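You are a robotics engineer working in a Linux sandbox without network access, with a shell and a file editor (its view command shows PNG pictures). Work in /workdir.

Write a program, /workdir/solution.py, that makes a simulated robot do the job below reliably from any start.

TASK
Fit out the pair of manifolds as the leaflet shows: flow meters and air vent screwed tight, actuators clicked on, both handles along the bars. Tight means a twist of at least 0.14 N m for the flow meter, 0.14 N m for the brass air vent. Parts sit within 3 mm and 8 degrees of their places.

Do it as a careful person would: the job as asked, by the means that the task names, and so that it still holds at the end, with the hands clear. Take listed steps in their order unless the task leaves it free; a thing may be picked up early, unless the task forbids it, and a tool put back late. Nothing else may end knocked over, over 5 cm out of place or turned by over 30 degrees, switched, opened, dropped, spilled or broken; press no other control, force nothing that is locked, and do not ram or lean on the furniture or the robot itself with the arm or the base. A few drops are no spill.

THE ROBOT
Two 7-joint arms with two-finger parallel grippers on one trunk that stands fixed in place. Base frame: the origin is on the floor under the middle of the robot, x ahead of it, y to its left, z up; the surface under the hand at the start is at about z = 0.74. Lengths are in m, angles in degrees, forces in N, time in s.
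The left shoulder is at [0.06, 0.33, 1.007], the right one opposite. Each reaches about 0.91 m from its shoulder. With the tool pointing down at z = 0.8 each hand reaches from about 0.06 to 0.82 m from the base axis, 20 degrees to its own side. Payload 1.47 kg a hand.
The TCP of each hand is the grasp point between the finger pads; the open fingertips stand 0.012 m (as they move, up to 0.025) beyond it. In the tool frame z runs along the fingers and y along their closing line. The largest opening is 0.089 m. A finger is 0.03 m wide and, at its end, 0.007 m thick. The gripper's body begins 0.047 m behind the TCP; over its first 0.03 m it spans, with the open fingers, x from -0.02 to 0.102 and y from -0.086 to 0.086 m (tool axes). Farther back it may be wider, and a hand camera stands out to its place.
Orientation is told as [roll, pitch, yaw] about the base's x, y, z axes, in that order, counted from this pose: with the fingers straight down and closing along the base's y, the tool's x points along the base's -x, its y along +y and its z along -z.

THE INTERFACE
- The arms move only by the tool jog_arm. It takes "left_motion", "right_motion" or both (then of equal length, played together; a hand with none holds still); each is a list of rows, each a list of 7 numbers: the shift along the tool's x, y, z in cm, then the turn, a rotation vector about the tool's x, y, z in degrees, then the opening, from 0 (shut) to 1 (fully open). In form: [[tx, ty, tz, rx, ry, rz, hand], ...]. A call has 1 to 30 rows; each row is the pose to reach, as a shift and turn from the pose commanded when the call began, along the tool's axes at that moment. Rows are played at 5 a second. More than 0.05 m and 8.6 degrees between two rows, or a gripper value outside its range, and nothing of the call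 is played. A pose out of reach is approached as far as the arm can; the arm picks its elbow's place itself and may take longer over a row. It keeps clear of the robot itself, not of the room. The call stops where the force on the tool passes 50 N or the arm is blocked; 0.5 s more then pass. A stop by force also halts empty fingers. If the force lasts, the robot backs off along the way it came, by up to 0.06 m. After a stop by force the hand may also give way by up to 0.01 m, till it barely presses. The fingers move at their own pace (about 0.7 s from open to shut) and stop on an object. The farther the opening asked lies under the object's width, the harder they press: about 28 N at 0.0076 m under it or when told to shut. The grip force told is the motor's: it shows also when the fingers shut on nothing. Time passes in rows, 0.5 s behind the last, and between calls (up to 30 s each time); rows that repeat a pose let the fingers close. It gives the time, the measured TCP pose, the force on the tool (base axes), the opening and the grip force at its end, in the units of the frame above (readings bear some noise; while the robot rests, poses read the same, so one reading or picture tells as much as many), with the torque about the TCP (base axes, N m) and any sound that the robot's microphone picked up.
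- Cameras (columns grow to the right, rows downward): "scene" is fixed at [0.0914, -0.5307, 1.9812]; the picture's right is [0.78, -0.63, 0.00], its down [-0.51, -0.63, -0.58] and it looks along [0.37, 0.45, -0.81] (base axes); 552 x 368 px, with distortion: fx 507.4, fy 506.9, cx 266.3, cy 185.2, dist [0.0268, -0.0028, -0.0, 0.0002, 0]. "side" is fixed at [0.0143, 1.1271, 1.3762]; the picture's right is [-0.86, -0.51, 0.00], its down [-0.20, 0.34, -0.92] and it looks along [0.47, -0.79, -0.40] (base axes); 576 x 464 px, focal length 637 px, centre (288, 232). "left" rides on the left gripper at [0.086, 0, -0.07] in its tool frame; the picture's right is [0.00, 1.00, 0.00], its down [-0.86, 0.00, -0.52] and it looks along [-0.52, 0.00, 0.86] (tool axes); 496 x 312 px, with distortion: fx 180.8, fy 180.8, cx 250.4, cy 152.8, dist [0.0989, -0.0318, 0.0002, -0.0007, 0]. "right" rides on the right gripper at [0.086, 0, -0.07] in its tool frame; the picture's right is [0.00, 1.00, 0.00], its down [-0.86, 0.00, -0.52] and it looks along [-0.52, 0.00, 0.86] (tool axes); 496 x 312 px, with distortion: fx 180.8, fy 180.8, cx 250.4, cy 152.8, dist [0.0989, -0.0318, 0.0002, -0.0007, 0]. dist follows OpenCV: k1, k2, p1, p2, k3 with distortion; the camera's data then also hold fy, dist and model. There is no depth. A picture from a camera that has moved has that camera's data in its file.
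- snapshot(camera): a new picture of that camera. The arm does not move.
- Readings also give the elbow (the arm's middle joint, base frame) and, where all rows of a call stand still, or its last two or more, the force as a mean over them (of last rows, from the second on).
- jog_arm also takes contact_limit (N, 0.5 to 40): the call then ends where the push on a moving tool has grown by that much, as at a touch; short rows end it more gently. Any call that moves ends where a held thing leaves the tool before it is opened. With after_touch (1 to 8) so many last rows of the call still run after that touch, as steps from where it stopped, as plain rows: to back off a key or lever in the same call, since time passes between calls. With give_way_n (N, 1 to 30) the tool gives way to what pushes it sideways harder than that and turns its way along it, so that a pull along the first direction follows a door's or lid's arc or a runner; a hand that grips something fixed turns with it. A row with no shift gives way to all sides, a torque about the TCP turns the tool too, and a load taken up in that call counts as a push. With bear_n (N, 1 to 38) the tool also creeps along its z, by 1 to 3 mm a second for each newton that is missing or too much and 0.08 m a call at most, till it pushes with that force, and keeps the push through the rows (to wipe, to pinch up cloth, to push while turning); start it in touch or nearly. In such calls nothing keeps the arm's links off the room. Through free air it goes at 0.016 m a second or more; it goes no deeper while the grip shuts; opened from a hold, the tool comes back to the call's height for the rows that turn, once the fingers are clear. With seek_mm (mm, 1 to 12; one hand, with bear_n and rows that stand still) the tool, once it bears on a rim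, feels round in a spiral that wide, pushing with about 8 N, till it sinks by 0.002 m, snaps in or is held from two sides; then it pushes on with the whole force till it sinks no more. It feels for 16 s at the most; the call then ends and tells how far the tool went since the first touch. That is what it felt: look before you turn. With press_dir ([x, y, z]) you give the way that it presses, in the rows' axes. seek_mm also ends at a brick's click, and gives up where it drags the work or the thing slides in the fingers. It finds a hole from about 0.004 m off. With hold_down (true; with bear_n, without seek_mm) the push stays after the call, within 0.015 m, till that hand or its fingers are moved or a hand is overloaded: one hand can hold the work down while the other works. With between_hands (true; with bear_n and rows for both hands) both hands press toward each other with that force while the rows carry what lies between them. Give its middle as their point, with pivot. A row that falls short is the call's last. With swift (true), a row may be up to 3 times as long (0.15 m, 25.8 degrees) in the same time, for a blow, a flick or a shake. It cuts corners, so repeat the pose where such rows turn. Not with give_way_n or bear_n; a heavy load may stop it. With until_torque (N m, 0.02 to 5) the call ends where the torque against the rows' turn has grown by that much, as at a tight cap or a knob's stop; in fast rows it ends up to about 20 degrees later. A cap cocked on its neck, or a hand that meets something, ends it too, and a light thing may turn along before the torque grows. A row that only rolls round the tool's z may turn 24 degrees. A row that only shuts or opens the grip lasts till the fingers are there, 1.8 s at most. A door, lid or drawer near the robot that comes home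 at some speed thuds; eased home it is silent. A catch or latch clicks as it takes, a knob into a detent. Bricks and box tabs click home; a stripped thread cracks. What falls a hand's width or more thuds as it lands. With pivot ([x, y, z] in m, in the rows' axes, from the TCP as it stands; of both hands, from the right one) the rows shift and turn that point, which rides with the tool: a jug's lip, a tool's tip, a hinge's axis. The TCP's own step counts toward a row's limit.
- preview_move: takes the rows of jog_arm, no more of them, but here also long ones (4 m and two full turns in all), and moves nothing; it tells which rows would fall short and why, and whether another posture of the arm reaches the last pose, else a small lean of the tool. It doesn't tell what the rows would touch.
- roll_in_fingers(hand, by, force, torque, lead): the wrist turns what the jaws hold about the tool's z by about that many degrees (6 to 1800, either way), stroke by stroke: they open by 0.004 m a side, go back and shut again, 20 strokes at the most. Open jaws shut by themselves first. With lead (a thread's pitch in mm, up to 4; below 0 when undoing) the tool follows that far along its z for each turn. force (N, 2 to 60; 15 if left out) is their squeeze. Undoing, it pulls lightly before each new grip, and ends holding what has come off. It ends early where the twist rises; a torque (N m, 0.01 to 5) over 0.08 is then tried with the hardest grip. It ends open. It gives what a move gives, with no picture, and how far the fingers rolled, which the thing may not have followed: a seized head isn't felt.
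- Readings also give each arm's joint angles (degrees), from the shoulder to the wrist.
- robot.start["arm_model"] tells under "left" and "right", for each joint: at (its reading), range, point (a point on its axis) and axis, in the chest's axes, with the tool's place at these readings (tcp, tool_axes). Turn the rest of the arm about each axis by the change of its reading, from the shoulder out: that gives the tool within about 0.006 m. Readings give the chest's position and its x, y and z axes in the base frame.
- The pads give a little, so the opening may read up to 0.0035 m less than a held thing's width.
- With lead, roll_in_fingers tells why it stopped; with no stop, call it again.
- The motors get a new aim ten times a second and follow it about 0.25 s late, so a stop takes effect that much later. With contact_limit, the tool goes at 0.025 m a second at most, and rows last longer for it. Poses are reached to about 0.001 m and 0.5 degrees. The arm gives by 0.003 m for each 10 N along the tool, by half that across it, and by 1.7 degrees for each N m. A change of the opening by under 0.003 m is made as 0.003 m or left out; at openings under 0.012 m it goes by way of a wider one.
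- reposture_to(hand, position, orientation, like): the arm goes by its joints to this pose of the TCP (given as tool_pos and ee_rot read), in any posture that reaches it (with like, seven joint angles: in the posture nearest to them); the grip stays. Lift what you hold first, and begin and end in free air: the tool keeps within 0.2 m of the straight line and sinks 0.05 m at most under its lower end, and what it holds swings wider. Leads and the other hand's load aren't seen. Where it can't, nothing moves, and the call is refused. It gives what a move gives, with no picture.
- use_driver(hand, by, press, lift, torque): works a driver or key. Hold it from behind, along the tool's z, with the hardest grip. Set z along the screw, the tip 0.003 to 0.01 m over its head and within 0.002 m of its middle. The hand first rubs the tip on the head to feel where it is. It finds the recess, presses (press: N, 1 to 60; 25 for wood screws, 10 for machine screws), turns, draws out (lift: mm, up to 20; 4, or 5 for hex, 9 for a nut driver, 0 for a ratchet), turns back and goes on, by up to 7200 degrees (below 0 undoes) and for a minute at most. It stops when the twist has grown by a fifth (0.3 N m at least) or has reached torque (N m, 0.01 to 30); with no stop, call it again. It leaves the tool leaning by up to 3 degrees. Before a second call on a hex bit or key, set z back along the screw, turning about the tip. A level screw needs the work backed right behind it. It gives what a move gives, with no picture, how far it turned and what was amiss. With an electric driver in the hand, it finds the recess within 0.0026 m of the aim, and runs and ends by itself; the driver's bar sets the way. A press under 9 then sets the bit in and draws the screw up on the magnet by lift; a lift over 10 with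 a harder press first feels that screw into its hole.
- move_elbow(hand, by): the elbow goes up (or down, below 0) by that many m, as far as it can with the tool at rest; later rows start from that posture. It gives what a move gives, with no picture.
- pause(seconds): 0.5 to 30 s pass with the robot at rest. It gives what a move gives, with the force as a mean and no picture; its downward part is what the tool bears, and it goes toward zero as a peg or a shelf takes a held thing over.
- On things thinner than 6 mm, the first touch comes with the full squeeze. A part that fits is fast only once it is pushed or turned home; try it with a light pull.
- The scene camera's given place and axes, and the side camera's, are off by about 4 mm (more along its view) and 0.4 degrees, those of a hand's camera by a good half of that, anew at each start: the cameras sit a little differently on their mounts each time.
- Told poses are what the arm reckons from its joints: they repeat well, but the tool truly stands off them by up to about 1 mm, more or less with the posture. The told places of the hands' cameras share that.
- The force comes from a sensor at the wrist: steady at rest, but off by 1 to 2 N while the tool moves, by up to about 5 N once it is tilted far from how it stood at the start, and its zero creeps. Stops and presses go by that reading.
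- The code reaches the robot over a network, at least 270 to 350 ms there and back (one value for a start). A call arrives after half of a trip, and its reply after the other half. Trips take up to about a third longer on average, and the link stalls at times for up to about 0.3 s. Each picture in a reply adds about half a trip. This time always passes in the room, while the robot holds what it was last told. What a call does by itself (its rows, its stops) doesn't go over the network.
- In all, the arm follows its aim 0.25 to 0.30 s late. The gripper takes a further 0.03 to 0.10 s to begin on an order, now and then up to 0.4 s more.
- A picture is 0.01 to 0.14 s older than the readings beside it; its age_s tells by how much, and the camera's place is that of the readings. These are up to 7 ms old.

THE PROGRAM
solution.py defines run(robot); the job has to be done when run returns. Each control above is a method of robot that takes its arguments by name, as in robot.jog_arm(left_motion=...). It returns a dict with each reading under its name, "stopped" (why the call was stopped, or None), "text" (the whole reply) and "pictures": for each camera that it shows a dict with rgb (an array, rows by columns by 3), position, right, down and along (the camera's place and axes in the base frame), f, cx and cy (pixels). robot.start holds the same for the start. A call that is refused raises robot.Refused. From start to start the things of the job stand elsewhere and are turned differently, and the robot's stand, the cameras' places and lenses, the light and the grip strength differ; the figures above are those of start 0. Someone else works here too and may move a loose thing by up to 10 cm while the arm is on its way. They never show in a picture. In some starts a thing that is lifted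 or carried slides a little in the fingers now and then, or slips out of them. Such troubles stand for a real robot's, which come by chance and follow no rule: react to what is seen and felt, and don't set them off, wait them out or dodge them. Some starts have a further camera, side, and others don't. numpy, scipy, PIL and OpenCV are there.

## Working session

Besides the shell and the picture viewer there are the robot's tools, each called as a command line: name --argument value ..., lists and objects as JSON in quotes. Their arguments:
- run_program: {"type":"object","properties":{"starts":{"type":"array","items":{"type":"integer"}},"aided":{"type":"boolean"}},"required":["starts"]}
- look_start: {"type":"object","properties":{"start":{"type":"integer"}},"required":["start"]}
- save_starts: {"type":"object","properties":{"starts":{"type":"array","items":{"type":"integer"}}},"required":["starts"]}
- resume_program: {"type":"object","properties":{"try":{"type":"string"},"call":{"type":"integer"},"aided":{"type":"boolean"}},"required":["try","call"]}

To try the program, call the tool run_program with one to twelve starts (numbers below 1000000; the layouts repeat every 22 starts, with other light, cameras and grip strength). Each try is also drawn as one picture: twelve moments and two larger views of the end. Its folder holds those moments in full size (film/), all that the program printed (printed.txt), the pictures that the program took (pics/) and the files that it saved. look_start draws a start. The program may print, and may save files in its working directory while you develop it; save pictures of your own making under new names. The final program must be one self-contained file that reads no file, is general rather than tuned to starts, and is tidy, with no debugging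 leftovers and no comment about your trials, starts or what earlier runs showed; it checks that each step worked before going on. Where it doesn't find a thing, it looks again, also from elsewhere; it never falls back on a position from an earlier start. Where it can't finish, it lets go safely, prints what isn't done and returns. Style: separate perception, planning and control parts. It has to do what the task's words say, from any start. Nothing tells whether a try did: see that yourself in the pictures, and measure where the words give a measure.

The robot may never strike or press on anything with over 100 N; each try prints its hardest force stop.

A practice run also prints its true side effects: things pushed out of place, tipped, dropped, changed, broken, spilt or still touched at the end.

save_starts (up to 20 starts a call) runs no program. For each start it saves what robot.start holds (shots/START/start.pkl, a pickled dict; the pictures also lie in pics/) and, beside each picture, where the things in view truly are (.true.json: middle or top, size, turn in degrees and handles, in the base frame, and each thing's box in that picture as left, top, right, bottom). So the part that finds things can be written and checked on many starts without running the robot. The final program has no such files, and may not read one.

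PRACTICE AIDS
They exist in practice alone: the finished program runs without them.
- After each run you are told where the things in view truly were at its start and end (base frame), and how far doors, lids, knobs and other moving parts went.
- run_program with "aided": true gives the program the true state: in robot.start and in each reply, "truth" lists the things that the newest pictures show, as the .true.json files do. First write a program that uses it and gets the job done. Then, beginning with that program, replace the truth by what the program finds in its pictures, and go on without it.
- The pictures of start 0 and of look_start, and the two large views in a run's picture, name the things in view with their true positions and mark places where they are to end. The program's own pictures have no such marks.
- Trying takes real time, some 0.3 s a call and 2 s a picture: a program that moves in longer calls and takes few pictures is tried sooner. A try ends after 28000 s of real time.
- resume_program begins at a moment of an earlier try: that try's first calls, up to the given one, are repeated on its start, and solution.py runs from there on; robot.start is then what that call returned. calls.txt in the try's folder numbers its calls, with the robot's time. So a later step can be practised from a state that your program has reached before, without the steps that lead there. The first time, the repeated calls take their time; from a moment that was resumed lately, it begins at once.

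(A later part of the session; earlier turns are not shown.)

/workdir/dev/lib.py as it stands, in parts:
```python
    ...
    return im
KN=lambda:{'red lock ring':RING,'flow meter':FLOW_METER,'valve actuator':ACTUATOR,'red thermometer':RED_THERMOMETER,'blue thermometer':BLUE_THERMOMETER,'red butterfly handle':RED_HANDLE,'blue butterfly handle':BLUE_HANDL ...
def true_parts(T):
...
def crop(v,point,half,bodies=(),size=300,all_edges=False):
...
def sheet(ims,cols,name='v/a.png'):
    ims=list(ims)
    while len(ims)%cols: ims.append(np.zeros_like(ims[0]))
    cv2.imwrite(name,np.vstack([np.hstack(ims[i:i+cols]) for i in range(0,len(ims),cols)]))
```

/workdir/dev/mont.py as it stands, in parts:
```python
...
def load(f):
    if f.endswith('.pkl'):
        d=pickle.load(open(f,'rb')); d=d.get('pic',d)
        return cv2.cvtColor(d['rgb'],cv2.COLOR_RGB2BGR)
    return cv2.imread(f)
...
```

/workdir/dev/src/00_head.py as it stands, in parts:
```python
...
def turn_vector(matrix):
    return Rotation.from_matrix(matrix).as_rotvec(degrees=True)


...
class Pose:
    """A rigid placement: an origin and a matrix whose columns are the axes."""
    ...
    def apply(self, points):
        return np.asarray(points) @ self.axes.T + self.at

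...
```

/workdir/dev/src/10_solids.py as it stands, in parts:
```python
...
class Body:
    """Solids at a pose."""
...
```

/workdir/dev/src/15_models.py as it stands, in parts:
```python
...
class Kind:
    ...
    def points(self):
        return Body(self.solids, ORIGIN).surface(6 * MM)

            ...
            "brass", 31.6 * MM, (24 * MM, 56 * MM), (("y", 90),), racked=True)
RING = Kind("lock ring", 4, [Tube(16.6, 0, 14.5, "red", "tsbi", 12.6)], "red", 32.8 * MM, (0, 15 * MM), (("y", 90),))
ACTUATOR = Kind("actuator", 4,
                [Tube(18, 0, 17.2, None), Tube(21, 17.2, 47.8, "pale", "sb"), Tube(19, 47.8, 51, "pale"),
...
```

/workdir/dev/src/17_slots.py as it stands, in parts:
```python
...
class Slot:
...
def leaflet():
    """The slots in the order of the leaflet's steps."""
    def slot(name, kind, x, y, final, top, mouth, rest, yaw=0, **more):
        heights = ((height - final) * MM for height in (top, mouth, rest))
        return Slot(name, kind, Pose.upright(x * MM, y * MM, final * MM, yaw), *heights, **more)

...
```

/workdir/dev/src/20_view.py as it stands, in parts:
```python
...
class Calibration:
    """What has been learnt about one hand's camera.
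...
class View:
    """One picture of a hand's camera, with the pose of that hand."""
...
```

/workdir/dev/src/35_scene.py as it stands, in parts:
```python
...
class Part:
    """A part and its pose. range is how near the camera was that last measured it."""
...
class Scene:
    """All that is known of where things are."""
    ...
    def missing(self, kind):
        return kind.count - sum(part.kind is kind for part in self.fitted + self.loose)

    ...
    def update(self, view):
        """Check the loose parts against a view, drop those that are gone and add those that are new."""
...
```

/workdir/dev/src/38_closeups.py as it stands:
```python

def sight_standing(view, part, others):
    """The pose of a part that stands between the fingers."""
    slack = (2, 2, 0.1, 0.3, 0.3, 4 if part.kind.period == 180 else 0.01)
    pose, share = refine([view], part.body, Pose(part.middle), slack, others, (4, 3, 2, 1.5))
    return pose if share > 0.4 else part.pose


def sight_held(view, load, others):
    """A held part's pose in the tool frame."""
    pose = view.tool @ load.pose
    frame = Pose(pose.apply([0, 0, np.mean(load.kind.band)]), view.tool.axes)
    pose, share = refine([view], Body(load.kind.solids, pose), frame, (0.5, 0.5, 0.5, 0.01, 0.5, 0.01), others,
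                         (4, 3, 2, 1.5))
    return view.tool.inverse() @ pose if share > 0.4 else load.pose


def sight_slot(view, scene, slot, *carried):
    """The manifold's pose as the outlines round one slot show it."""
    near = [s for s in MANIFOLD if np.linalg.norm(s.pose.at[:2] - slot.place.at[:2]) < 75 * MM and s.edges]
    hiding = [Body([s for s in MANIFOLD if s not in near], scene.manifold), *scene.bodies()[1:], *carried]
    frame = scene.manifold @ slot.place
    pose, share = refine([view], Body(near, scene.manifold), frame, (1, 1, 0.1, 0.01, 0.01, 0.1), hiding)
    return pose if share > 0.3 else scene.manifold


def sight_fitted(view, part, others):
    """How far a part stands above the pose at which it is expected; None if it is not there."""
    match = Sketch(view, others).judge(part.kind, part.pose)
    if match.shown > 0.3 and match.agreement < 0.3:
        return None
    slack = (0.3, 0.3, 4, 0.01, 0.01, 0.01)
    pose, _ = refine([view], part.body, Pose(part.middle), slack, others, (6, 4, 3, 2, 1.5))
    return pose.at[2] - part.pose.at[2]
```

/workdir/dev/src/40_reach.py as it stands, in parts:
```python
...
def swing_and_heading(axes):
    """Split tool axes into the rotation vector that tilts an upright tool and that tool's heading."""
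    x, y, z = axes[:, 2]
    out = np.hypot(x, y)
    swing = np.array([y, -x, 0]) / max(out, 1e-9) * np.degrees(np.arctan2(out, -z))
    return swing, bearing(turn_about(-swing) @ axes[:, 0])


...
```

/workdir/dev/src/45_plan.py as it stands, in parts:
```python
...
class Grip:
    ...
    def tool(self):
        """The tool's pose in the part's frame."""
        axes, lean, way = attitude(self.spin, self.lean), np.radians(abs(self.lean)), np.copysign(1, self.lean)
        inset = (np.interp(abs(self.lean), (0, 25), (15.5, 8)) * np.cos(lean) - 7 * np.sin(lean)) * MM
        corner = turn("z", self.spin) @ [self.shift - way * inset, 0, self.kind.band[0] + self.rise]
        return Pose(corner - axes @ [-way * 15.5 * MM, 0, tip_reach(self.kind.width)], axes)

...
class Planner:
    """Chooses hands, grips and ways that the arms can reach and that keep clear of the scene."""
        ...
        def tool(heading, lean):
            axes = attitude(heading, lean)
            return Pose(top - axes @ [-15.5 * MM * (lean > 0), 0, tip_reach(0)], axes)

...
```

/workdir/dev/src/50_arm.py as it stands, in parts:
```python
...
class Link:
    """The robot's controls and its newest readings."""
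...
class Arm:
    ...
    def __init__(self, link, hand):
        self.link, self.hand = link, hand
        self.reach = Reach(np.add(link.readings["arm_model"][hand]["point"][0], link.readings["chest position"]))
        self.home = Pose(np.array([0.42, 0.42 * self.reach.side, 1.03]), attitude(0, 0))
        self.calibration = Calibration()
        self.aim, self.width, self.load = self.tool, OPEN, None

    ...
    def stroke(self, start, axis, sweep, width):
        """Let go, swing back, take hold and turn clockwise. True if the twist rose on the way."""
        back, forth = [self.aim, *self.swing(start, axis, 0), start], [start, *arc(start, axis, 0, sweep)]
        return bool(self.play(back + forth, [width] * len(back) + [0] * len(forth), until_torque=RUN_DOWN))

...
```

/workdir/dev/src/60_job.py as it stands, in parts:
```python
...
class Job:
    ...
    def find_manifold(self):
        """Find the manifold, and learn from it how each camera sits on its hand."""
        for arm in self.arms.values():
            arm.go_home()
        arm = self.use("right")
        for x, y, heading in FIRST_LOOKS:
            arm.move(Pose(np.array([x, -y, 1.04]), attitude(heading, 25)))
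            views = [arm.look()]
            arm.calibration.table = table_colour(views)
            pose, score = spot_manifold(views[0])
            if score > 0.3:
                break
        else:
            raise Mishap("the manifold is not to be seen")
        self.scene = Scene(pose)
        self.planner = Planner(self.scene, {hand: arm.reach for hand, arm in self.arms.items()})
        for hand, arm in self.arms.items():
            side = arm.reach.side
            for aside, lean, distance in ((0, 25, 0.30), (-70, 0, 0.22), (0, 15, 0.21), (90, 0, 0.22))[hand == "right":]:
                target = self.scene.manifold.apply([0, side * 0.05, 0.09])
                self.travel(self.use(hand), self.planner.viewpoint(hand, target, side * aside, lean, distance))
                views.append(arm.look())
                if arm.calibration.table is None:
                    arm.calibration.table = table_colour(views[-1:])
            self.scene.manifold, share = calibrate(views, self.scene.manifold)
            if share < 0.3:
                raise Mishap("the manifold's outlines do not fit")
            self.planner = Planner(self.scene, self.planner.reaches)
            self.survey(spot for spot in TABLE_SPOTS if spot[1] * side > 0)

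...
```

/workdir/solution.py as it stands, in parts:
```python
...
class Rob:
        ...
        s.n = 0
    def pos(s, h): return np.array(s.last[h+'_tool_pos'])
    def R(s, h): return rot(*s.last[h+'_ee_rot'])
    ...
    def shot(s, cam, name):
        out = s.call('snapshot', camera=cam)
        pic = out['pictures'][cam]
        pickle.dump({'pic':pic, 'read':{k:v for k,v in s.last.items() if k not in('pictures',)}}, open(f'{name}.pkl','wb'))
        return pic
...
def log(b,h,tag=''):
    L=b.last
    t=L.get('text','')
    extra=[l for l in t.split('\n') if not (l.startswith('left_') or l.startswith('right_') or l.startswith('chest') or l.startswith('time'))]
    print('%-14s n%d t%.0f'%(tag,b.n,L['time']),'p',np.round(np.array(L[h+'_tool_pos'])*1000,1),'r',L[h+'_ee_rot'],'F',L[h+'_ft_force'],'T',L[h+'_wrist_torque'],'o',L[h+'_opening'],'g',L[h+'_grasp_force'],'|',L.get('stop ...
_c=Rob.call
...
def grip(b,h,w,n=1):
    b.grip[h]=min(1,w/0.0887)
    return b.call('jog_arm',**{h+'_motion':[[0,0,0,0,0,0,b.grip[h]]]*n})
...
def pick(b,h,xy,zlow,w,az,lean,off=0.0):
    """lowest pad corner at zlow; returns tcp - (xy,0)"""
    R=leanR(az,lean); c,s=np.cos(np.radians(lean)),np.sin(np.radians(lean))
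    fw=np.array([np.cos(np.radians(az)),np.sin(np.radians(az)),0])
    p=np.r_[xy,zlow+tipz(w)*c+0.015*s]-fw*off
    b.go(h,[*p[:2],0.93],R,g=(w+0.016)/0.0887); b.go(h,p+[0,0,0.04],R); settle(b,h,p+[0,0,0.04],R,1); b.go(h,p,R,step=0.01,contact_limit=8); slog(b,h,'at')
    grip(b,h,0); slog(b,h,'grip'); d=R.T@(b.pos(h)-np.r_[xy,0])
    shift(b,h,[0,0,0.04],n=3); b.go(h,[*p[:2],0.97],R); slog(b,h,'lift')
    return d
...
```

```bash
cd /workdir; df -h . | tail -1; cat > dev/plain.py <<'E'


# ---------------------------------------------------------------- dev only
import pickle as _pk, time as _time, os as _os
def plain(x):
    if isinstance(x, Pose): return ('~pose', x.at, x.axes)
    if isinstance(x, Kind): return ('~kind', x.name)
    if isinstance(x, Part): return ('~part', x.kind.name, plain(x.pose), x.range, x.seen)
    if isinstance(x, Slot): return ('~slot', x.name)
    if isinstance(x, View): return ('~view', x._pic, x._file, x._opening, x.calibration.mount.copy(), x.calibration.table)
    if isinstance(x, Scene): return ('~scene', plain(x.manifold), plain(x.rack), plain(x.loose), plain(x.fitted), x.looks)
    if isinstance(x, Body):
        for n, s in _SOLIDS().items():
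            if x.solids is s: return ('~body', n, plain(x.pose))
        return None
    if isinstance(x, (list, tuple)): return [plain(y) for y in x]
    if isinstance(x, dict): return {k: plain(y) for k, y in x.items()}
    return x
def _SOLIDS(): return {'M': MANIFOLD, 'L': LEAFLET_STAND, 'R': RACK, **{k.name: k.solids for k in KINDS}}
def unplain(x, folder=''):
    u = lambda y: unplain(y, folder)
    K = {k.name: k for k in KINDS}
    if isinstance(x, tuple):
        t = x[0]
        if t == '~pose': return Pose(x[1], x[2])
        if t == '~kind': return K[x[1]]
        if t == '~part': return Part(K[x[1]], u(x[2]), x[3], x[4])
        if t == '~slot': return [s for s in leaflet() if s.name == x[1]][0]
        if t == '~body': return Body(_SOLIDS()[x[1]], u(x[2]))
        if t == '~scene':
            s = Scene(u(x[1])); s.rack, s.loose, s.fitted, s.looks = u(x[2]), u(x[3]), u(x[4]), x[5]; return s
        if t == '~view':
            v = View({**x[1], 'rgb': cv2.imread(f'{folder}/pics/{x[2]}')[..., ::-1]}, x[3], Calibration(x[4], x[5])); v._file = x[2]; return v
    if isinstance(x, list): return [u(y) for y in x]
    if isinstance(x, dict): return {k: u(y) for k, y in x.items()}
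    return x
E
cat > dev/spy.py <<'E'
_S = {'n': RESUME['n'] if RESUME else 0, 't': 0, 'truth': [], 'depth': 0, 'job': None, 'real': _time.time()}
_log = open('log.txt', 'w', buffering=1); _rec = open('rec.pkl', 'wb')
def _say(*a): print(' ' * _S['depth'] + ' '.join(str(x) for x in a), file=_log)
def _mm(v, d=1): return '[' + ' '.join(f'{x*1000:.{d}f}' for x in np.ravel(v)) + ']'
def _att(p):
    s, h = swing_and_heading(p.axes); return f'h{h:.0f} l{np.linalg.norm(s):.0f}'
_call = Link.call
def _spy_call(self, control, **kw):
    try: r = _call(self, control, **kw)
    except Mishap as e: _say('REFUSED', control, e); raise
    _S['n'] += 1; _S['t'] = self.readings['time']
    if control == 'snapshot':
        _S['truth'] = r.get('truth', []); _say(f"#{_S['n']} snapshot {kw['camera']}"); return r
    h = kw.get('hand') or ('left' if 'left_motion' in kw else 'right'); L = self.readings
    rows = kw.get(h + '_motion', [])
    ex = [l for l in r['text'].split('\n') if not l.startswith(('left_', 'right_', 'chest', 'time', 'stops so far')) and 'joints allow' not in l]
    ex = ' | '.join(ex).split('; the commanded')[0].replace('the force on the tool changed by as much as was asked', 'TOUCH').replace('the torque grew by the amount asked', 'TORQUE')
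    T = Pose(np.array(L[h + '_tool_pos']), Rotation.from_euler('xyz', L[h + '_ee_rot'], degrees=True).as_matrix() @ TOOL_DOWN)
    _say(f"#{_S['n']} t{L['time']:.0f} {h[0]} {control[:3]}{len(rows)}", *[f'{k[:3]}={v}' for k, v in kw.items() if k in ('contact_limit', 'until_torque')], _mm(T.at), _att(T),
         'F', L[h + '_ft_force'], 'Tz', L[h + '_wrist_torque'][2], f"o{L[h + '_opening']*1000:.1f}", ex[:200])
    if 'heard' in ex and 'snap' not in ex: print('HEARD', _S['n'], ex[:80])
    return r
Link.call = _spy_call
_vinit = View.__init__
def _spy_view(self, picture, opening, calibration):
    _vinit(self, picture, opening, calibration)
    self._pic = {k: v for k, v in picture.items() if k != 'rgb'}; self._opening = opening
View.__init__ = _spy_view
_look = Arm.look
def _spy_look(self):
    v = _look(self); v._file = f"{_S['n']:03d}_{self.hand}.png"; return v
Arm.look = _spy_look
_TN = {'lock ring': 'red lock ring', 'actuator': 'valve actuator', 'red handle': 'red butterfly handle', 'blue handle': 'blue butterfly handle'}
def _true(kind, pose):
    ts = [t for t in _S['truth'] if t['name'] == _TN.get(kind.name, kind.name)]
    if not ts: return ''
    mid = pose.apply([0, 0, kind.points[:, 2].max() / 2])
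    t = min(ts, key=lambda t: np.linalg.norm(t['centre'] - mid))
    return f"true-est {_mm([*(t['centre'] - mid)[:2], t['foot_top_z'][0] - pose.apply(kind.points)[:, 2].min()])} tilt {t['tilt']}/{pose.tilt:.1f} yaw {t['yaw']:.0f}/{pose.yaw:.0f}"
_refine = refine
def refine(*a, **k):
    r = _refine(*a, **k); _S['share'] = r[1]; return r
def _record(name, describe, owner=None):
    f = getattr(owner, name) if owner else globals()[name]
    def g(*a, **k):
        before = plain(a); t = _time.process_time(); r = f(*a, **k)
        _pk.dump((name, _S['n'], before, plain(r), _S['truth']), _rec); _rec.flush()
        _say('*', name, describe(r, *a), f'({_time.process_time() - t:.1f}s)')
        return r
    if owner: setattr(owner, name, g)
    else: globals()[name] = g
def _d(a, b): return f'd{_mm(b.at - a.at, 2)} r{np.round(turn_vector(b.axes @ a.axes.T), 1)}'
_record('sight_standing', lambda r, v, p, o: f"{p.kind.name} {_d(p.pose, r) if r else None} sh{_S['share']:.2f} {_true(p.kind, r or p.pose)}")
_record('sight_held', lambda r, v, l, o: f"{l.kind.name} {_d(l.pose, r) if r else None} sh{_S['share']:.2f} {_true(l.kind, v.tool @ (r or l.pose))}")
_record('sight_slot', lambda r, v, s, sl, *c: f"{_d(s.manifold @ sl.place, r @ sl.place)} sh{_S['share']:.2f}")
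_record('sight_fitted', lambda r, v, p, o: f"{r if r is None else round(r*1000,1)} sh{_S['share']:.2f} {_true(p.kind, p.pose)}")
_record('calibrate', lambda r, V, p: f"{_mm(r[0].at)} yaw {r[0].yaw:.2f} sh{r[1]:.2f} mount {np.round(V[-1].calibration.mount / MOUNT_UNITS, 2)}")
_record('update', lambda r, s, v: f"missing { {k.name: s.missing(k) for k in KINDS if s.missing(k)} } rack {s.rack and _mm(s.rack.at, 0)}", Scene)
def _trace(owner, name, describe=lambda *a: '', result=None):
    f = getattr(owner, name)
    def g(self, *a, **k):
        if not result: _say('>', name, describe(*a))
        _S['depth'] += 1; t = _time.process_time()
        try: r = f(self, *a, **k)
        except Mishap as e: _say('!', name, e); raise
        finally: _S['depth'] -= 1
        if result: _say('*', name, result(r), f'({_time.process_time() - t:.1f}s)')
        return r
    setattr(owner, name, g)
for _n in ('take', 'seat', 'insert', 'screw', 'click', 'survey', 'park'): _trace(Job, _n)
_trace(Arm, 'snug')
_trace(Planner, 'fetch', result=lambda f: f"{f.hand} {f.part.kind.name} {_mm(f.part.pose.at)} tilt{f.part.pose.tilt:.0f} lean{f.grip.lean} spin{f.grip.spin} rise{f.grip.rise*1000:.0f} shift{f.grip.shift*1000:.0f} back{f.back*1000:.0f}")
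_trace(Planner, 'stance', result=lambda r: f"{r[0]} {_att(r[1])} sweep{r[2]}")
_fill = Job.fill
def _spy_fill(self, slot):
    _say(f"===== {slot.name} n{_S['n']} t{_S['t']:.0f} real{_time.time() - _S['real']:.0f}")
    st = {'n': _S['n'], 'scene': plain(self.scene), 'busy': self.busy,
          'slots': [(s.done, self.scene.fitted.index(s.part) if s.part else None) for s in self.slots],
          'arms': {h: (a.calibration.mount, a.calibration.table, a.width, plain(a.load)) for h, a in self.arms.items()}}
    _pk.dump(st, open(f"state_{_S['n']}.pkl", 'wb'))
    return _fill(self, slot)
Job.fill = _spy_fill
if RESUME:
    def _restore(self):
        self.scene = unplain(RESUME['scene']); self.busy = RESUME['busy']
        for s, (done, k) in zip(self.slots, RESUME['slots']): s.done, s.part = done, None if k is None else self.scene.fitted[k]
        for h, (m, t, w, l) in RESUME['arms'].items():
            a = self.arms[h]; a.calibration.mount, a.calibration.table, a.width, a.load = m, t, w, unplain(l)
        self.slots = [s for s in self.slots if not s.done]
        self.planner = Planner(self.scene, {h: a.reach for h, a in self.arms.items()})
    Job.find_manifold = _restore
    _linit = Link.__init__
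    def _spy_linit(self, robot):
        _linit(self, robot); self.readings.setdefault('arm_model', {h: {'point': [[0.06, s * 0.33, 0]]} for h, s in (('left', 1), ('right', -1))})
        if 'left_tool_pos' not in self.readings: self.readings.update(robot.pause(seconds=0.5)); _S['n'] += 1
    Link.__init__ = _spy_linit
if ONLY:
    _leaflet = leaflet
    _work = Job.work
    def _spy_work(self):
        fm = self.find_manifold
        def g(): fm(); self.slots = [s for s in self.slots if any(o in s.name for o in ONLY)]
        self.find_manifold = g; return _work(self)
    Job.work = _spy_work
_run = run
def run(robot):
    try: _run(robot)
    finally: print(f"calls {_S['n']} sim {_S['t']:.0f} s real {_time.time() - _S['real']:.0f} s cpu {_time.process_time():.0f} s")
E
cat > dev/build.py <<'E'
"""build.py final | dev [state.pkl] [only=a,b] [extra=file]"""
import sys,glob,base64
src=''.join(open(f).read() for f in sorted(glob.glob('/workdir/dev/src/*.py')))
if sys.argv[1]!='final':
    st=[a for a in sys.argv[2:] if a.endswith('.pkl')]; only=[a[5:].split(',') for a in sys.argv[2:] if a.startswith('only=')]
    src+=open('/workdir/dev/plain.py').read()
    src+='import base64\nRESUME = '+(f'_pk.loads(base64.b64decode({base64.b64encode(open(st[0],"rb").read())!r}))' if st else 'None')+f'\nONLY = {only[0] if only else None}\n'
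    src+=open('/workdir/dev/spy.py').read()
    for a in sys.argv[2:]:
        if a.startswith('extra='): src+=open(a[6:]).read()
open('/workdir/solution.py','w').write(src); compile(src,'solution.py','exec'); print(len(src.split('\n')),'lines')
E
python dev/build.py dev; python -m pyflakes solution.py 2>&1 | head; cat runs/012_start22/pics/005_right.json | head -c 600
```

```text
/dev/vda        252G  2.1G   80G   3% /
1911 lines
python3.13: No module named pyflakes
{"position": [0.6058, -0.087, 1.1382], "right": [0.2627, -0.9649, 0.0038], "down": [-0.9594, -0.2609, 0.1072], "along": [-0.1025, -0.0318, -0.9943], "f": 180.8, "cx": 250.4, "cy": 152.8, "fy": 180.8, "dist": [0.0989, -0.0318, 0.0002, -0.0007, 0], "model": "radial", "age_s": 0.027}
```

run_program --starts '[0]' --aided true

```text
start 0: the program ran to its end; ended at 621 s after 477 calls; force stops 2, the hardest at 57 N; side effects: hm meter0 is still touched; picture: runs/016_start0/film.png
truly, at the start (base frame, m): red lock ring middle [0.703, 0.276, 0.747], turned -96.0 degrees; red lock ring middle [0.731, 0.348, 0.747], turned -91.0 degrees; red lock ring middle [0.781, 0.209, 0.747], turned -95.0 degrees; red lock ring middle [0.906, 0.318, 0.747], turned -67.0 degrees; red thermometer middle [0.667, -0.339, 0.764], turned -96.0 degrees; red butterfly handle middle [0.542, 0.448, 0.752], turned -39.0 degrees; blue thermometer middle [0.674, -0.269, 0.764], turned -96.0 degrees; blue butterfly handle middle [0.724, 0.44, 0.752], turned 9.0 degrees; flow meter middle [0.54, -0.254, 0.785], turned -96.0 degrees; valve actuator middle [0.471, 0.195, 0.766], turned -103.0 degrees; flow meter middle [0.605, -0.261, 0.785], turned -81.0 degrees; valve actuator middle [0.561, 0.33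, 0.766], turned -62.0 degrees; flow meter middle [0.532, -0.324, 0.785], turned -66.0 degrees; valve actuator middle [0.633, 0.261, 0.766], turned -73.0 degrees; flow meter middle [0.597, -0.331, 0.785], turned -51.0 degrees; valve actuator middle [0.668, 0.368, 0.766], turned -113.0 degrees
truly, at the end (base frame, m): red lock ring middle [0.703, 0.276, 0.747], turned -96.0 degrees; red lock ring middle [0.731, 0.348, 0.747], turned -91.0 degrees; red lock ring middle [0.781, 0.209, 0.747], turned -95.0 degrees; red lock ring middle [0.906, 0.318, 0.747], turned -67.0 degrees; red thermometer middle [0.667, -0.339, 0.764], turned -96.0 degrees; red butterfly handle middle [0.542, 0.448, 0.752], turned -39.0 degrees; blue thermometer middle [0.674, -0.269, 0.764], turned -96.0 degrees; blue butterfly handle middle [0.724, 0.44, 0.752], turned 9.0 degrees; flow meter middle [0.411, 0.42, 0.997], turned -60.0 degrees; valve actuator middle [0.471, 0.195, 0.766], turned -103.0 degrees; flow meter middle [0.605, -0.261, 0.785], turned -81.0 degrees; valve actuator middle [0.561, 0.33, 0.766], turned -62.0 degrees; flow meter middle [0.532, -0.324, 0.785], turned -66.0 degrees; valve actuator middle [0.633, 0.261, 0.766], turned -73.0 degrees; flow meter middle [0.597, -0.331, 0.785], turned -51.0 degrees; valve actuator middle [0.668, 0.368, 0.766], turned -113.0 degrees
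flow meter 1: the flow meter 1 does not go in
flow meter 1: the flow meter 1 does not go in
flow meter 1: the left arm stopped in row 1 (left hand): the force on the tool passed its limit at 55 N (the readings are from after the stop); the commanded pose is now the measured one
flow meter 1: the left arm does not reach its goal
flow meter 1: the left arm stopped in row 1 (left hand): the force on the tool passed its limit at 57 N (the readings are from after the stop); the commanded pose is now the measured one
flow meter 1: the left arm stopped in row 1 (left hand): the arm was blocked; the commanded pose is now the measured one
Not done: flow meter 1, flow meter 2, flow meter 3, flow meter 4, air vent, lock ring 4, lock ring 3, lock ring 2, lock ring 1, actuator 4, actuator 3, actuator 2, actuator 1, blue thermometer, red thermometer, blue handle, red handle
calls 477 sim 620 s real 486 s cpu 13 s
```

```bash
cd /workdir; grep -n "=====\|\* " runs/016_start0/log.txt | cut -c1-220 | head -40; awk '/===== flow meter 1/{c++} c==1' runs/016_start0/log.txt | cut -c1-200 | head -50
```

```text
12:* calibrate [655.6 25.4 740.0] yaw 0.20 sh0.87 mount [ 1.56 -3.42 -2.92 -0.07  0.   -0.06] (0.5s)
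16: * update missing {'lock ring': 4, 'actuator': 4, 'blue handle': 1, 'red handle': 1} rack [637 -300 740] (0.6s)
19: * update missing {'lock ring': 4, 'actuator': 4, 'blue handle': 1, 'red handle': 1} rack [637 -300 740] (0.5s)
31:* calibrate [655.1 25.5 740.0] yaw 0.49 sh0.86 mount [-0.22  0.74 -1.83 -0.17  0.14 -0.35] (1.3s)
35: * update missing {'actuator': 2, 'red handle': 1} rack [637 -300 740] (1.0s)
38: * update missing {'actuator': 2, 'red handle': 1} rack [637 -300 740] (0.5s)
41: * update missing {'actuator': 1} rack [637 -300 740] (0.7s)
44: * update missing {} rack [637 -300 740] (1.2s)
45:===== flow meter 1 n32 t67 real44
50: * fetch left flow meter [541.9 -254.7 750.5] tilt0 lean20 spin315 rise2 shift0 back0 (0.2s)
53: * update missing {} rack [637 -300 740] (0.8s)
57: * fetch left flow meter [539.8 -254.3 750.5] tilt0 lean20 spin315 rise2 shift0 back0 (0.2s)
60: * update missing {} rack [637 -300 740] (0.7s)
67: * sight_standing flow meter d[-0.34 0.11 0.02] r[-0.  -0.1 -0. ] sh0.83 true-est [0.7 0.0 0.5] tilt 0/0.1 yaw -96/0 (0.0s)
81: * sight_held flow meter d[0.42 0.24 0.88] r[ 0.  -0.5  0. ] sh0.90 true-est [-0.7 0.0 -2.0] tilt 0/0.3 yaw -55/45 (0.0s)
82: * sight_slot d[0.27 -0.69 -0.00] r[0. 0. 0.] sh0.92 (0.0s)
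306:===== flow meter 1 n274 t380 real299
312: * sight_held flow meter d[0.12 -0.34 0.95] r[-0.  -0.9 -0. ] sh0.78 true-est [-2.6 -0.5 -2.9] tilt 3/0.8 yaw -56/45 (0.1s)
313: * sight_slot d[0.53 -0.58 0.00] r[0. 0. 0.] sh0.91 (0.0s)
469:===== flow meter 1 n430 t564 real439
475: * sight_held flow meter d[-0.08 -0.26 0.11] r[-0.  -0.1 -0. ] sh0.48 true-est [3.3 -0.7 -15.1] tilt 1/0.3 yaw -57/45 (0.0s)
476: * sight_slot d[0.41 -0.57 0.00] r[-0. -0.  0.] sh0.85 (0.0s)
485:===== flow meter 1 n439 t574 real447
493: * sight_held flow meter d[0.19 -0.10 0.29] r[-0.  -0.2 -0. ] sh0.62 true-est [1.1 -0.9 -14.1] tilt 2/0.2 yaw -57/46 (0.1s)
494: * sight_slot d[0.38 -0.35 0.00] r[-0. -0.  0.] sh0.90 (0.0s)
504:===== flow meter 1 n451 t587 real458
512: * sight_held flow meter d[-0.21 -0.05 -0.04] r[-0.  -0.1 -0. ] sh0.52 true-est [1.1 -0.5 -13.8] tilt 1/0.1 yaw -57/46 (0.0s)
513: * sight_slot d[0.47 -0.38 0.00] r[-0.  0.  0.] sh0.88 (0.0s)
522:===== flow meter 1 n462 t600 real470
530: * sight_held flow meter d[0.02 0.06 0.16] r[ 0.  -0.2  0. ] sh0.57 true-est [0.8 -1.4 -13.9] tilt 1/0.2 yaw -58/45 (0.0s)
531: * sight_slot d[0.34 -0.20 0.01] r[-0. -0.  0.] sh0.91 (0.0s)
===== flow meter 1 n32 t67 real44
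> take 
 > survey 
 > survey 
 > survey 
 * fetch left flow meter [541.9 -254.7 750.5] tilt0 lean20 spin315 rise2 shift0 back0 (0.2s)
 #33 t73 l jog13 [542.7 -254.2 864.7] h-45 l20 F [0.7, 0.0, -0.1] Tz -0.04 o34.0 
 #34 snapshot left
 * update missing {} rack [637 -300 740] (0.8s)
 > survey 
 > survey 
 > survey 
 * fetch left flow meter [539.8 -254.3 750.5] tilt0 lean20 spin315 rise2 shift0 back0 (0.2s)
 #35 t76 l jog1 [539.2 -254.0 862.2] h-44 l20 F [0.6, -0.2, -0.1] Tz -0.03 o34.0 
 #36 snapshot left
 * update missing {} rack [637 -300 740] (0.7s)
 #37 t79 l jog1 [539.2 -253.9 863.4] h-44 l20 F [0.6, -0.3, 0.0] Tz -0.03 o34.0 
 #38 t82 l jog10 con=7.0 [539.9 -253.2 803.8] h-45 l20 F [0.9, 0.2, -0.1] Tz -0.05 o34.0 
 #39 t83 l jog1 [538.7 -254.8 803.9] h-45 l20 F [0.3, -0.2, 0.1] Tz -0.03 o34.0 
 #40 t84 l jog1 [539.4 -254.1 802.9] h-44 l20 F [0.4, -0.2, 0.0] Tz -0.03 o34.0 
 #41 t85 l jog1 [539.9 -253.6 803.8] h-44 l20 F [0.4, 0.0, 0.0] Tz -0.04 o34.0 
 #42 snapshot left
 * sight_standing flow meter d[-0.34 0.11 0.02] r[-0.  -0.1 -0. ] sh0.83 true-est [0.7 0.0 0.5] tilt 0/0.1 yaw -96/0 (0.0s)
 #43 t87 l jog1 [538.3 -253.6 804.6] h-45 l20 F [0.3, 0.0, -0.1] Tz -0.03 o34.0 
 #44 t88 l jog1 [539.2 -253.6 803.1] h-44 l20 F [0.6, 0.0, -0.2] Tz -0.04 o34.0 
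 #45 t89 l jog1 [539.5 -253.5 804.0] h-45 l20 F [0.4, 0.0, -0.1] Tz -0.04 o34.0 
 #46 t90 l jog1 [538.9 -253.9 803.1] h-44 l20 F [0.6, -0.2, -0.1] Tz -0.04 o34.0 
 #47 t92 l jog1 [538.0 -253.6 804.3] h-44 l20 F [0.4, -0.2, -0.1] Tz -0.03 o34.0 
 #48 t93 l jog1 [539.8 -253.9 804.2] h-45 l20 F [0.5, -0.2, -0.2] Tz -0.03 o34.0 
 #49 t94 l jog1 [539.6 -253.5 803.4] h-45 l20 F [0.6, 0.0, 0.0] Tz -0.05 o24.5 
 #50 t96 l jog6 [539.0 -254.0 863.7] h-45 l20 F [0.5, -0.4, -0.6] Tz -0.02 o24.5 
> seat 
 #51 t98 l jog2 [538.8 -253.8 939.2] h-44 l20 F [0.6, -0.4, -1.4] Tz -0.02 o24.5 
 #52 t101 l jog11 [704.2 114.8 941.5] h0 l20 F [0.3, -0.2, -0.5] Tz -0.02 o24.5 
 #53 t103 l jog1 [704.8 117.1 912.5] h0 l20 F [0.4, -0.2, -1.2] Tz -0.03 o24.5 
 #54 snapshot left
 * sight_held flow meter d[0.42 0.24 0.88] r[ 0.  -0.5  0. ] sh0.90 true-est [-0.7 0.0 -2.0] tilt 0/0.3 yaw -55/45 (0.0s)
 * sight_slot d[0.27 -0.69 -0.00] r[0. 0. 0.] sh0.92 (0.0s)
 > insert 
  #55 t105 l jog1 [703.3 115.5 903.3] h0 l20 F [0.2, -0.4, -0.8] Tz 0.0 o24.5 
  #56 t107 l jog6 con=3.0 [703.9 115.3 896.9] h0 l21 F [0.4, -0.2, -0.1] Tz -0.02 o24.5 stopped in row 5 (left hand): TOUCH
  #57 t108 l jog1 [703.9 115.3 896.9] h0 l21 F [0.3, -0.2, -0.1] Tz -0.02 o24.5 
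  #58 t110 l jog3 con=6.0 [703.9 115.3 896.9] h0 l21 F [0.3, -0.4, 0.2] Tz -0.03 o24.5 stopped in row 3 (left hand): TOUCH
  #59 t111 l jog1 [703.8 115.3 896.9] h0 l21 F [4.0, -0.9, -0.8] Tz -0.03 o24.5 
  #60 t113 l jog3 con=6.0 [703.9 115.3 896.9] h0 l21 F [0.6, -0.3, 0.5] Tz -0.01 o24.5 stopped in row 3 (left hand): TOUCH
  #61 t114 l jog1 [703.8 115.3 896.9] h0 l21 F [3.9, -0.8, -0.9] Tz -0.03 o24.5 
  #62 t116 l jog3 con=6.0 [703.9 115.3 896.9] h0 l21 F [0.5, 0.0, 0.4] Tz -0.02 o24.5 stopped in row 3 (left hand): TOUCH
  #63 t117 l jog1 [703.8 115.3 896.9] h0 l21 F [3.8, -0.6, -0.8] Tz -0.04 o24.5 
  #64 t119 l jog3 con=6.0 [703.9 115.3 896.9] h0 l21 F [0.5, -0.1, 0.5] Tz -0.02 o24.5 stopped in row 3 (left hand): TOUCH
  #65 t120 l jog1 [703.8 115.3 896.9] h0 l21 F [5.2, -1.3, -3.3] Tz -0.03 o24.5 
```

View /workdir/runs/016_start0/film.png

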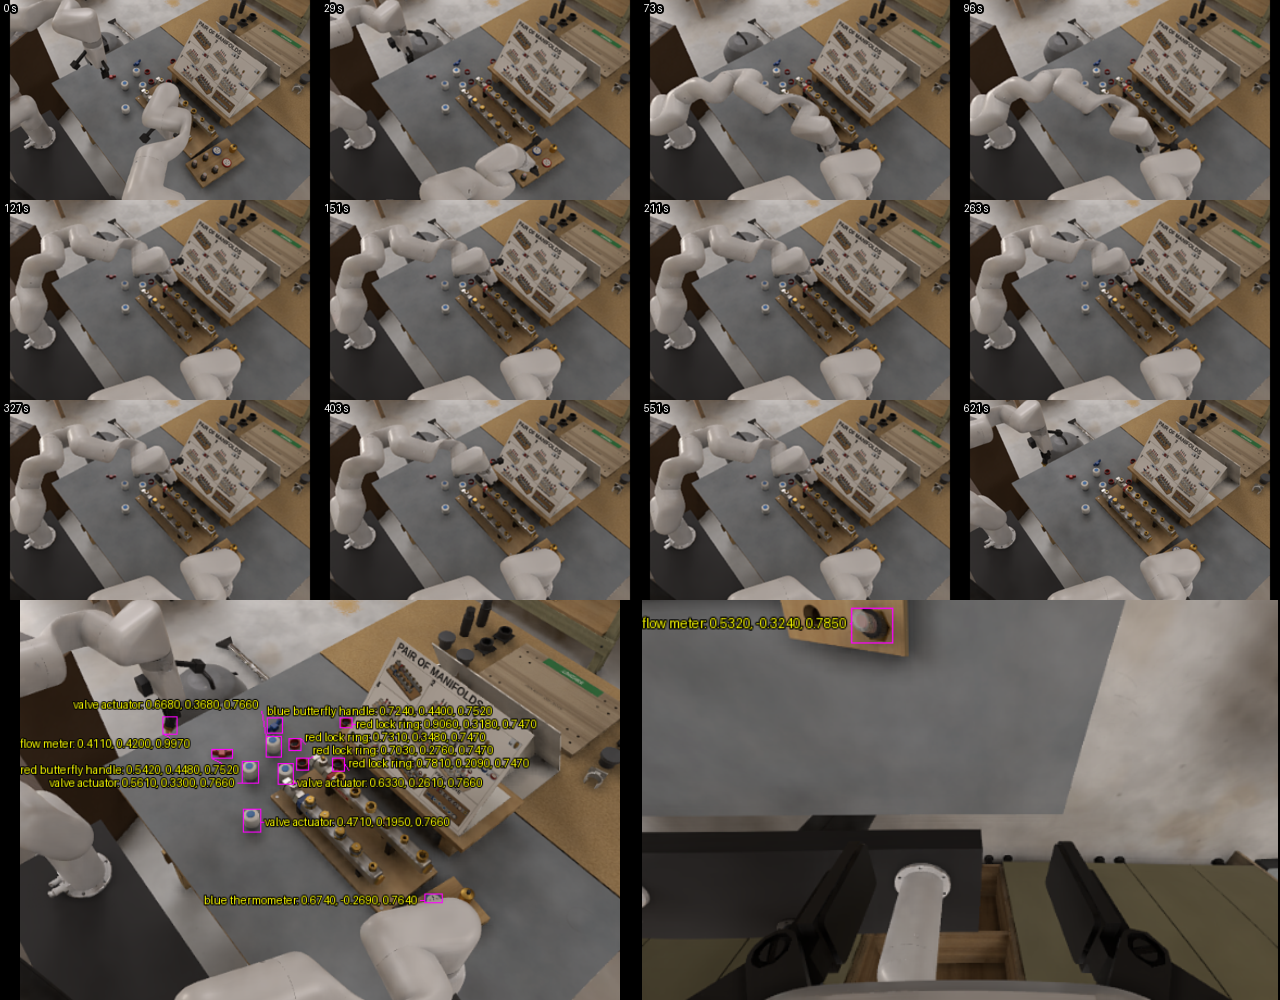

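```bash
cd /workdir; sed -n '95,135p' runs/016_start0/log.txt | cut -c1-130; sed -n '298,330p' runs/016_start0/log.txt | cut -c1-150;  sed -n '455,484p' runs/016_start0/log.txt | cut -c1-150
```

```text
  #66 t121 l jog1 [703.7 115.4 901.2] h0 l21 F [-0.2, -0.3, -1.0] Tz -0.02 o24.5 
  #67 t122 l jog1 [704.7 115.4 898.3] h0 l20 F [-0.6, -0.2, -1.0] Tz -0.02 o24.5 
  #68 t123 l jog1 [704.7 115.3 899.2] h0 l21 F [0.2, -0.1, -0.8] Tz -0.02 o24.5 
  #69 t124 l jog1 [704.4 115.5 898.9] h0 l21 F [1.9, -1.8, -1.3] Tz 0.03 o24.5 
  #70 t125 l jog1 [704.7 115.9 898.6] h0 l21 F [0.7, -0.5, -1.0] Tz -0.02 o24.5 
  #71 t126 l jog1 [704.7 115.9 898.7] h0 l21 F [0.5, -0.5, -1.1] Tz -0.01 o24.5 
  #72 t128 l jog4 con=3.0 [704.6 115.5 897.7] h0 l20 F [0.2, 0.0, 0.0] Tz -0.02 o24.5 stopped in row 4 (left hand): TOUCH
  #73 t129 l jog1 [704.4 115.9 897.6] h0 l21 F [2.1, -0.9, -0.5] Tz -0.01 o24.5 
  #74 t130 l jog4 con=6.0 [704.5 115.8 897.7] h0 l21 F [0.4, -0.4, 0.3] Tz -0.01 o24.5 stopped in row 4 (left hand): TOUCH
  #75 t132 l jog1 [704.5 115.8 897.7] h0 l21 F [0.5, -0.4, -0.1] Tz -0.01 o24.5 
  #76 t134 l jog4 con=6.0 [704.3 115.6 897.6] h0 l21 F [0.3, 0.2, 0.4] Tz -0.04 o24.5 stopped in row 4 (left hand): TOUCH
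  #77 t135 l jog1 [704.5 115.5 897.6] h0 l21 F [1.1, -0.2, -0.5] Tz -0.04 o24.5 
  #78 t136 l jog4 con=6.0 [704.2 115.6 897.5] h0 l21 F [0.6, -0.2, 0.3] Tz -0.03 o24.5 stopped in row 4 (left hand): TOUCH
  #79 t138 l jog1 [704.3 116.0 897.6] h0 l21 F [2.9, -1.3, -1.2] Tz -0.04 o24.5 
  #80 t140 l jog4 con=6.0 [704.3 115.8 897.6] h0 l21 F [0.8, -0.3, 0.2] Tz -0.03 o24.5 stopped in row 4 (left hand): TOUCH
  #81 t140 l jog1 [704.5 115.7 899.3] h0 l21 F [2.7, -1.4, -0.9] Tz -0.02 o24.5 
  #82 t142 l jog1 [702.7 116.2 899.7] h0 l21 F [4.4, -0.8, -1.6] Tz -0.01 o24.5 
  #83 t143 l jog1 [702.3 115.7 899.9] h0 l21 F [4.8, -0.5, -1.4] Tz -0.03 o24.5 
  #84 t144 l jog1 [702.1 115.9 899.9] h1 l21 F [4.3, -0.1, -1.7] Tz -0.02 o24.5 
  #85 t145 l jog1 [701.9 115.5 899.9] h0 l21 F [4.7, 0.1, -1.0] Tz -0.03 o24.5 
  #86 t146 l jog1 [702.1 116.0 899.9] h0 l20 F [4.5, 0.0, -0.5] Tz -0.02 o24.5 
  #87 t147 l jog1 [702.0 115.4 899.8] h0 l20 F [3.8, 0.6, 0.2] Tz -0.01 o24.5 
  #88 t149 l jog5 con=3.0 [702.0 115.3 898.0] h0 l21 F [2.5, 0.3, -1.7] Tz -0.02 o24.5 stopped in row 3 (left hand): TOUCH
  #89 t150 l jog1 [701.9 115.7 898.8] h1 l21 F [6.3, 0.9, -2.8] Tz -0.03 o24.5 
  #90 t151 l jog4 con=6.0 [701.8 115.6 898.1] h1 l20 F [3.3, 1.1, -1.3] Tz -0.02 o24.5 stopped in row 4 (left hand): TOUCH
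  #91 t152 l jog1 [701.6 115.6 898.2] h1 l21 F [5.7, 0.7, -1.9] Tz -0.01 o24.5 
  #92 t154 l jog4 con=6.0 [701.6 115.7 898.1] h1 l21 F [0.4, 0.4, -0.4] Tz -0.01 o24.5 stopped in row 4 (left hand): TOUCH
  #93 t155 l jog1 [701.4 115.7 898.1] h1 l21 F [3.9, -0.7, -1.6] Tz -0.02 o24.5 
  #94 t157 l jog4 con=6.0 [701.7 115.7 898.0] h1 l21 F [1.3, 0.2, -0.1] Tz -0.02 o24.5 stopped in row 4 (left hand): TOUCH
  #95 t158 l jog1 [701.5 115.7 898.1] h1 l21 F [3.9, -0.5, -1.1] Tz -0.02 o24.5 
  #96 t160 l jog4 con=6.0 [701.3 115.8 898.1] h1 l21 F [4.7, -0.6, -0.8] Tz -0.03 o24.5 stopped in row 4 (left hand): TOUCH
  #97 t161 l jog1 [701.3 115.8 898.2] h1 l21 F [5.9, -1.3, -2.9] Tz -0.01 o24.5 
  #98 t163 l jog1 [702.2 117.6 903.1] h0 l20 F [0.2, -0.1, -0.8] Tz -0.02 o24.5 
  #99 t164 l jog1 [703.1 115.5 901.2] h0 l20 F [-2.8, 0.5, 2.1] Tz -0.03 o24.5 
  #100 t165 l jog1 [702.3 115.3 901.0] h0 l21 F [-4.8, 0.7, 3.5] Tz -0.02 o24.5 
  #101 t166 l jog1 [702.8 115.7 901.3] h0 l21 F [-5.6, -1.0, 5.0] Tz -0.03 o24.5 
  #102 t167 l jog1 [703.2 115.5 901.3] h0 l20 F [-5.8, -2.1, 6.3] Tz -0.04 o24.5 
  #103 t168 l jog1 [703.6 115.6 901.3] h0 l21 F [-6.2, -2.7, 7.1] Tz -0.05 o24.5 
  #104 t170 l jog5 con=3.0 [703.8 115.8 901.1] h0 l21 F [-0.8, 0.0, -0.5] Tz -0.02 o24.5 stopped in row 3 (left hand): TOUCH
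  #105 t172 l jog1 [703.9 115.9 903.1] h0 l21 F [0.1, -0.1, -0.9] Tz -0.02 o24.5 
  #106 t173 l jog1 [703.1 113.8 902.4] h0 l21 F [0.2, 0.0, -0.9] Tz -0.02 o24.5 
  #269 t374 l jog1 [705.3 113.5 907.1] h0 l21 F [0.1, -0.2, -0.9] Tz 0.0 o24.5 
  #270 t375 l jog1 [705.4 113.5 907.1] h0 l21 F [0.0, -0.1, -0.8] Tz -0.01 o24.5 
  #271 t376 l jog1 [705.0 114.9 906.8] h0 l20 F [0.2, 0.1, -0.9] Tz -0.02 o24.5 
  #272 t378 l jog8 con=3.0 [705.7 115.5 902.7] h0 l20 F [1.3, 0.3, -0.2] Tz 0.0 o24.5 stopped in row 4 (left hand): TOUCH
  #273 t379 l jog1 [705.1 114.6 905.3] h0 l20 F [0.0, -0.1, -1.1] Tz -0.02 o24.5 
  #274 t380 l jog2 [703.2 115.4 925.7] h0 l21 F [0.1, -0.2, -1.1] Tz -0.01 o24.5 
  ! insert the flow meter 1 does not go in
 ! seat the flow meter 1 does not go in
===== flow meter 1 n274 t380 real299
> seat 
 #275 t382 l jog1 [703.1 115.6 939.2] h0 l21 F [0.1, 0.1, -0.8] Tz -0.02 o24.5 
 #276 t383 l jog1 [703.4 115.6 940.5] h0 l21 F [-0.2, 0.1, -0.9] Tz -0.03 o24.5 
 #277 t384 l jog1 [702.4 116.2 912.4] h0 l21 F [-0.2, 0.2, -1.3] Tz -0.03 o24.5 
 #278 snapshot left
 * sight_held flow meter d[0.12 -0.34 0.95] r[-0.  -0.9 -0. ] sh0.78 true-est [-2.6 -0.5 -2.9] tilt 3/0.8 yaw -56/45 (0.1s)
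 * sight_slot d[0.53 -0.58 0.00] r[0. 0. 0.] sh0.91 (0.0s)
 > insert 
  #279 t386 l jog1 [702.6 116.1 905.2] h0 l21 F [-0.1, 0.0, -0.9] Tz -0.02 o24.5 
  #280 t387 l jog1 [702.3 115.1 905.1] h0 l22 F [-0.1, 0.2, -0.5] Tz -0.03 o24.5 
  #281 t388 l jog1 [702.4 115.1 905.0] h0 l22 F [-0.2, 0.3, 1.5] Tz -0.03 o24.5 
  #282 t389 l jog1 [702.4 115.0 905.0] h0 l22 F [1.3, -0.6, 2.6] Tz -0.02 o24.5 
  #283 t390 l jog1 [702.4 115.1 905.0] h0 l22 F [1.2, -0.6, 2.8] Tz -0.02 o24.5 
  #284 t391 l jog1 [702.5 115.4 905.0] h1 l21 F [1.4, -0.3, 3.3] Tz -0.02 o24.5 
  #285 t393 l jog7 con=3.0 [702.4 115.4 905.1] h1 l21 F [0.3, 0.0, 0.6] Tz -0.02 o24.5 stopped in row 3 (left hand): TOUCH
  #286 t394 l jog1 [702.0 115.8 906.7] h1 l21 F [0.0, 0.0, -0.9] Tz -0.03 o24.5 
  #287 t395 l jog1 [703.1 115.3 907.6] h0 l22 F [0.1, 0.1, -0.9] Tz -0.02 o24.5 
  #288 t396 l jog1 [703.0 115.4 906.8] h0 l22 F [0.1, -0.2, -0.9] Tz -0.02 o24.5 
  #289 t397 l jog1 [704.1 114.8 906.8] h0 l21 F [0.1, -0.1, -0.8] Tz -0.02 o24.5 
  #290 t398 l jog1 [703.2 115.8 907.4] h0 l22 F [-0.3, 0.0, -1.0] Tz -0.02 o24.5 
  #291 t399 l jog1 [704.0 114.9 907.3] h0 l22 F [-0.1, 0.0, -0.9] Tz -0.02 o24.5 
  #292 t400 l jog1 [702.9 115.5 906.6] h0 l22 F [0.0, 0.0, -0.8] Tz -0.02 o24.5 
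  #293 t402 l jog8 con=3.0 [704.0 115.9 903.5] h0 l21 F [1.6, 0.1, -0.2] Tz -0.03 o24.5 stopped in row 5 (left hand): TOUCH
  #294 t403 l jog1 [703.4 115.7 904.4] h0 l21 F [0.4, -0.1, -0.2] Tz -0.01 o24.5 
  #419 t551 l jog1 [702.0 112.8 912.2] h0 l22 F [0.0, -0.1, -1.1] Tz -0.03 o24.5 
  #420 t552 l jog1 [703.4 113.3 911.6] h0 l21 F [-0.1, 0.0, -0.9] Tz -0.04 o24.5 
  #421 t553 l jog1 [703.2 113.2 913.0] h0 l22 F [-0.1, -0.2, -0.7] Tz -0.02 o24.5 
  #422 t554 l jog1 [702.6 112.3 912.3] h-0 l21 F [0.0, -0.2, -0.8] Tz -0.02 o24.5 
  #423 t555 l jog1 [703.4 113.4 912.2] h0 l21 F [0.0, -0.1, -0.9] Tz -0.03 o24.5 
  #424 t556 l jog1 [703.6 111.6 911.9] h0 l21 F [0.1, 0.0, -0.9] Tz -0.03 o24.0 
  #425 t558 l jog10 con=3.0 [703.3 112.4 910.3] h0 l22 F [0.2, 0.2, -0.1] Tz -0.04 o24.5 stopped in row 4 (left hand): TOUCH
  #426 t559 l jog1 [703.1 112.1 912.5] h0 l21 F [0.0, -0.1, -0.8] Tz -0.03 o24.0 
  #427 t560 l jog1 [704.4 114.0 912.3] h1 l22 F [0.0, -0.1, -0.9] Tz -0.02 o24.5 
  #428 t562 l jog10 con=3.0 [704.7 113.9 910.9] h1 l22 F [0.1, -0.1, -0.1] Tz -0.03 o24.5 stopped in row 4 (left hand): TOUCH
  #429 t563 l jog1 [704.4 113.8 912.5] h1 l22 F [0.2, -0.1, -0.9] Tz -0.03 o24.5 
  #430 t564 l jog2 [701.9 116.3 925.7] h0 l21 F [0.1, 0.6, -1.3] Tz -0.05 o24.5 
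  ! insert the flow meter 1 does not go in
 ! seat the flow meter 1 does not go in
===== flow meter 1 n430 t564 real439
> seat 
 #431 t565 l jog1 [702.1 115.9 939.9] h0 l21 F [0.1, 0.2, -1.4] Tz -0.04 o15.6 
 #432 t566 l jog1 [702.0 115.8 940.3] h0 l22 F [-0.1, -0.1, -0.8] Tz -0.03 o15.6 
 #433 t567 l jog1 [700.3 115.1 913.8] h0 l21 F [-2.8, -0.4, -0.3] Tz -0.02 o15.6 
 #434 snapshot left
 * sight_held flow meter d[-0.08 -0.26 0.11] r[-0.  -0.1 -0. ] sh0.48 true-est [3.3 -0.7 -15.1] tilt 1/0.3 yaw -57/45 (0.0s)
 * sight_slot d[0.41 -0.57 0.00] r[-0. -0.  0.] sh0.85 (0.0s)
 > insert 
  #435 t569 l jog1 [699.5 115.2 910.4] h0 l22 F [-10.4, 1.9, 7.5] Tz 0.0 o15.6 
  #436 t570 l jog1 [699.6 115.2 910.4] h0 l21 F [-22.8, 5.7, 16.8] Tz 0.02 o15.6 
  #437 t571 l jog1 [701.3 115.5 909.0] h0 l22 F [-29.3, 8.5, 24.1] Tz 0.01 o15.6 
  #438 t572 l jog1 [701.3 115.5 908.9] h0 l22 F [-34.5, 10.8, 29.6] Tz 0.01 o15.6 
  #439 t574 l jog1 [701.4 115.5 908.9] h1 l21 F [-6.2, 0.6, 3.7] Tz -0.01 o15.6 stopped in row 1 (left hand): the force on the tool passed its limit a
  ! insert the left arm stopped in row 1 (left hand): the force on the tool passed its limit at 55 N (the readings are from after the stop); the comma
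 ! seat the left arm stopped in row 1 (left hand): the force on the tool passed its limit at 55 N (the readings are from after the stop); the commande
```

```bash
cd /workdir; cat >> dev/lib.py <<'E'
exec(open('/workdir/dev/plain.py').read())
def records(folder,names=None):
    folder=f'/workdir/runs/{folder}'
    with open(folder+'/rec.pkl','rb') as f:
        while True:
            try: name,n,args,res,truth=pickle.load(f)
            except (EOFError,pickle.UnpicklingError): return
            if names is None or name in names: yield name,n,unplain(args,folder),unplain(res,folder),truth
E
cat > /tmp/v1.py <<'E'
exec(open('/workdir/dev/lib.py').read())
ims=[]
for name,n,a,r,t in records('016_start0',['sight_held','sight_standing']):
    v=a[0]
    if name=='sight_held': b=Body(a[1].kind.solids,v.tool@r)
    else: b=Body(a[1].kind.solids,r)
    bs=[b]+[x for x in a[2] if x.solids is MANIFOLD]
    ims.append(crop(v,b.pose.apply([0,0,0.02]),0.06,bs,size=420))
    if len(ims)==4: break
sheet(ims,2)
E
OMP_NUM_THREADS=1 python /tmp/v1.py
```

```text
[ WARN:0@0.295] global loadsave.cpp:275 findDecoder imread_('/workdir/runs/016_start0/pics/042_left.png'): can't open/read file: check file path/integrity
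Traceback (most recent call last):
  File "/tmp/v1.py", line 3, in <module>
    for name,n,a,r,t in records('016_start0',['sight_held','sight_standing']):
                        ~~~~~~~^^^^^^^^^^^^^^^^^^^^^^^^^^^^^^^^^^^^^^^^^^^^^^
  File "<string>", line 60, in records
  File "<string>", line 34, in unplain
  File "<string>", line 21, in <lambda>
  File "<string>", line 33, in unplain
TypeError: 'NoneType' object is not subscriptable
```

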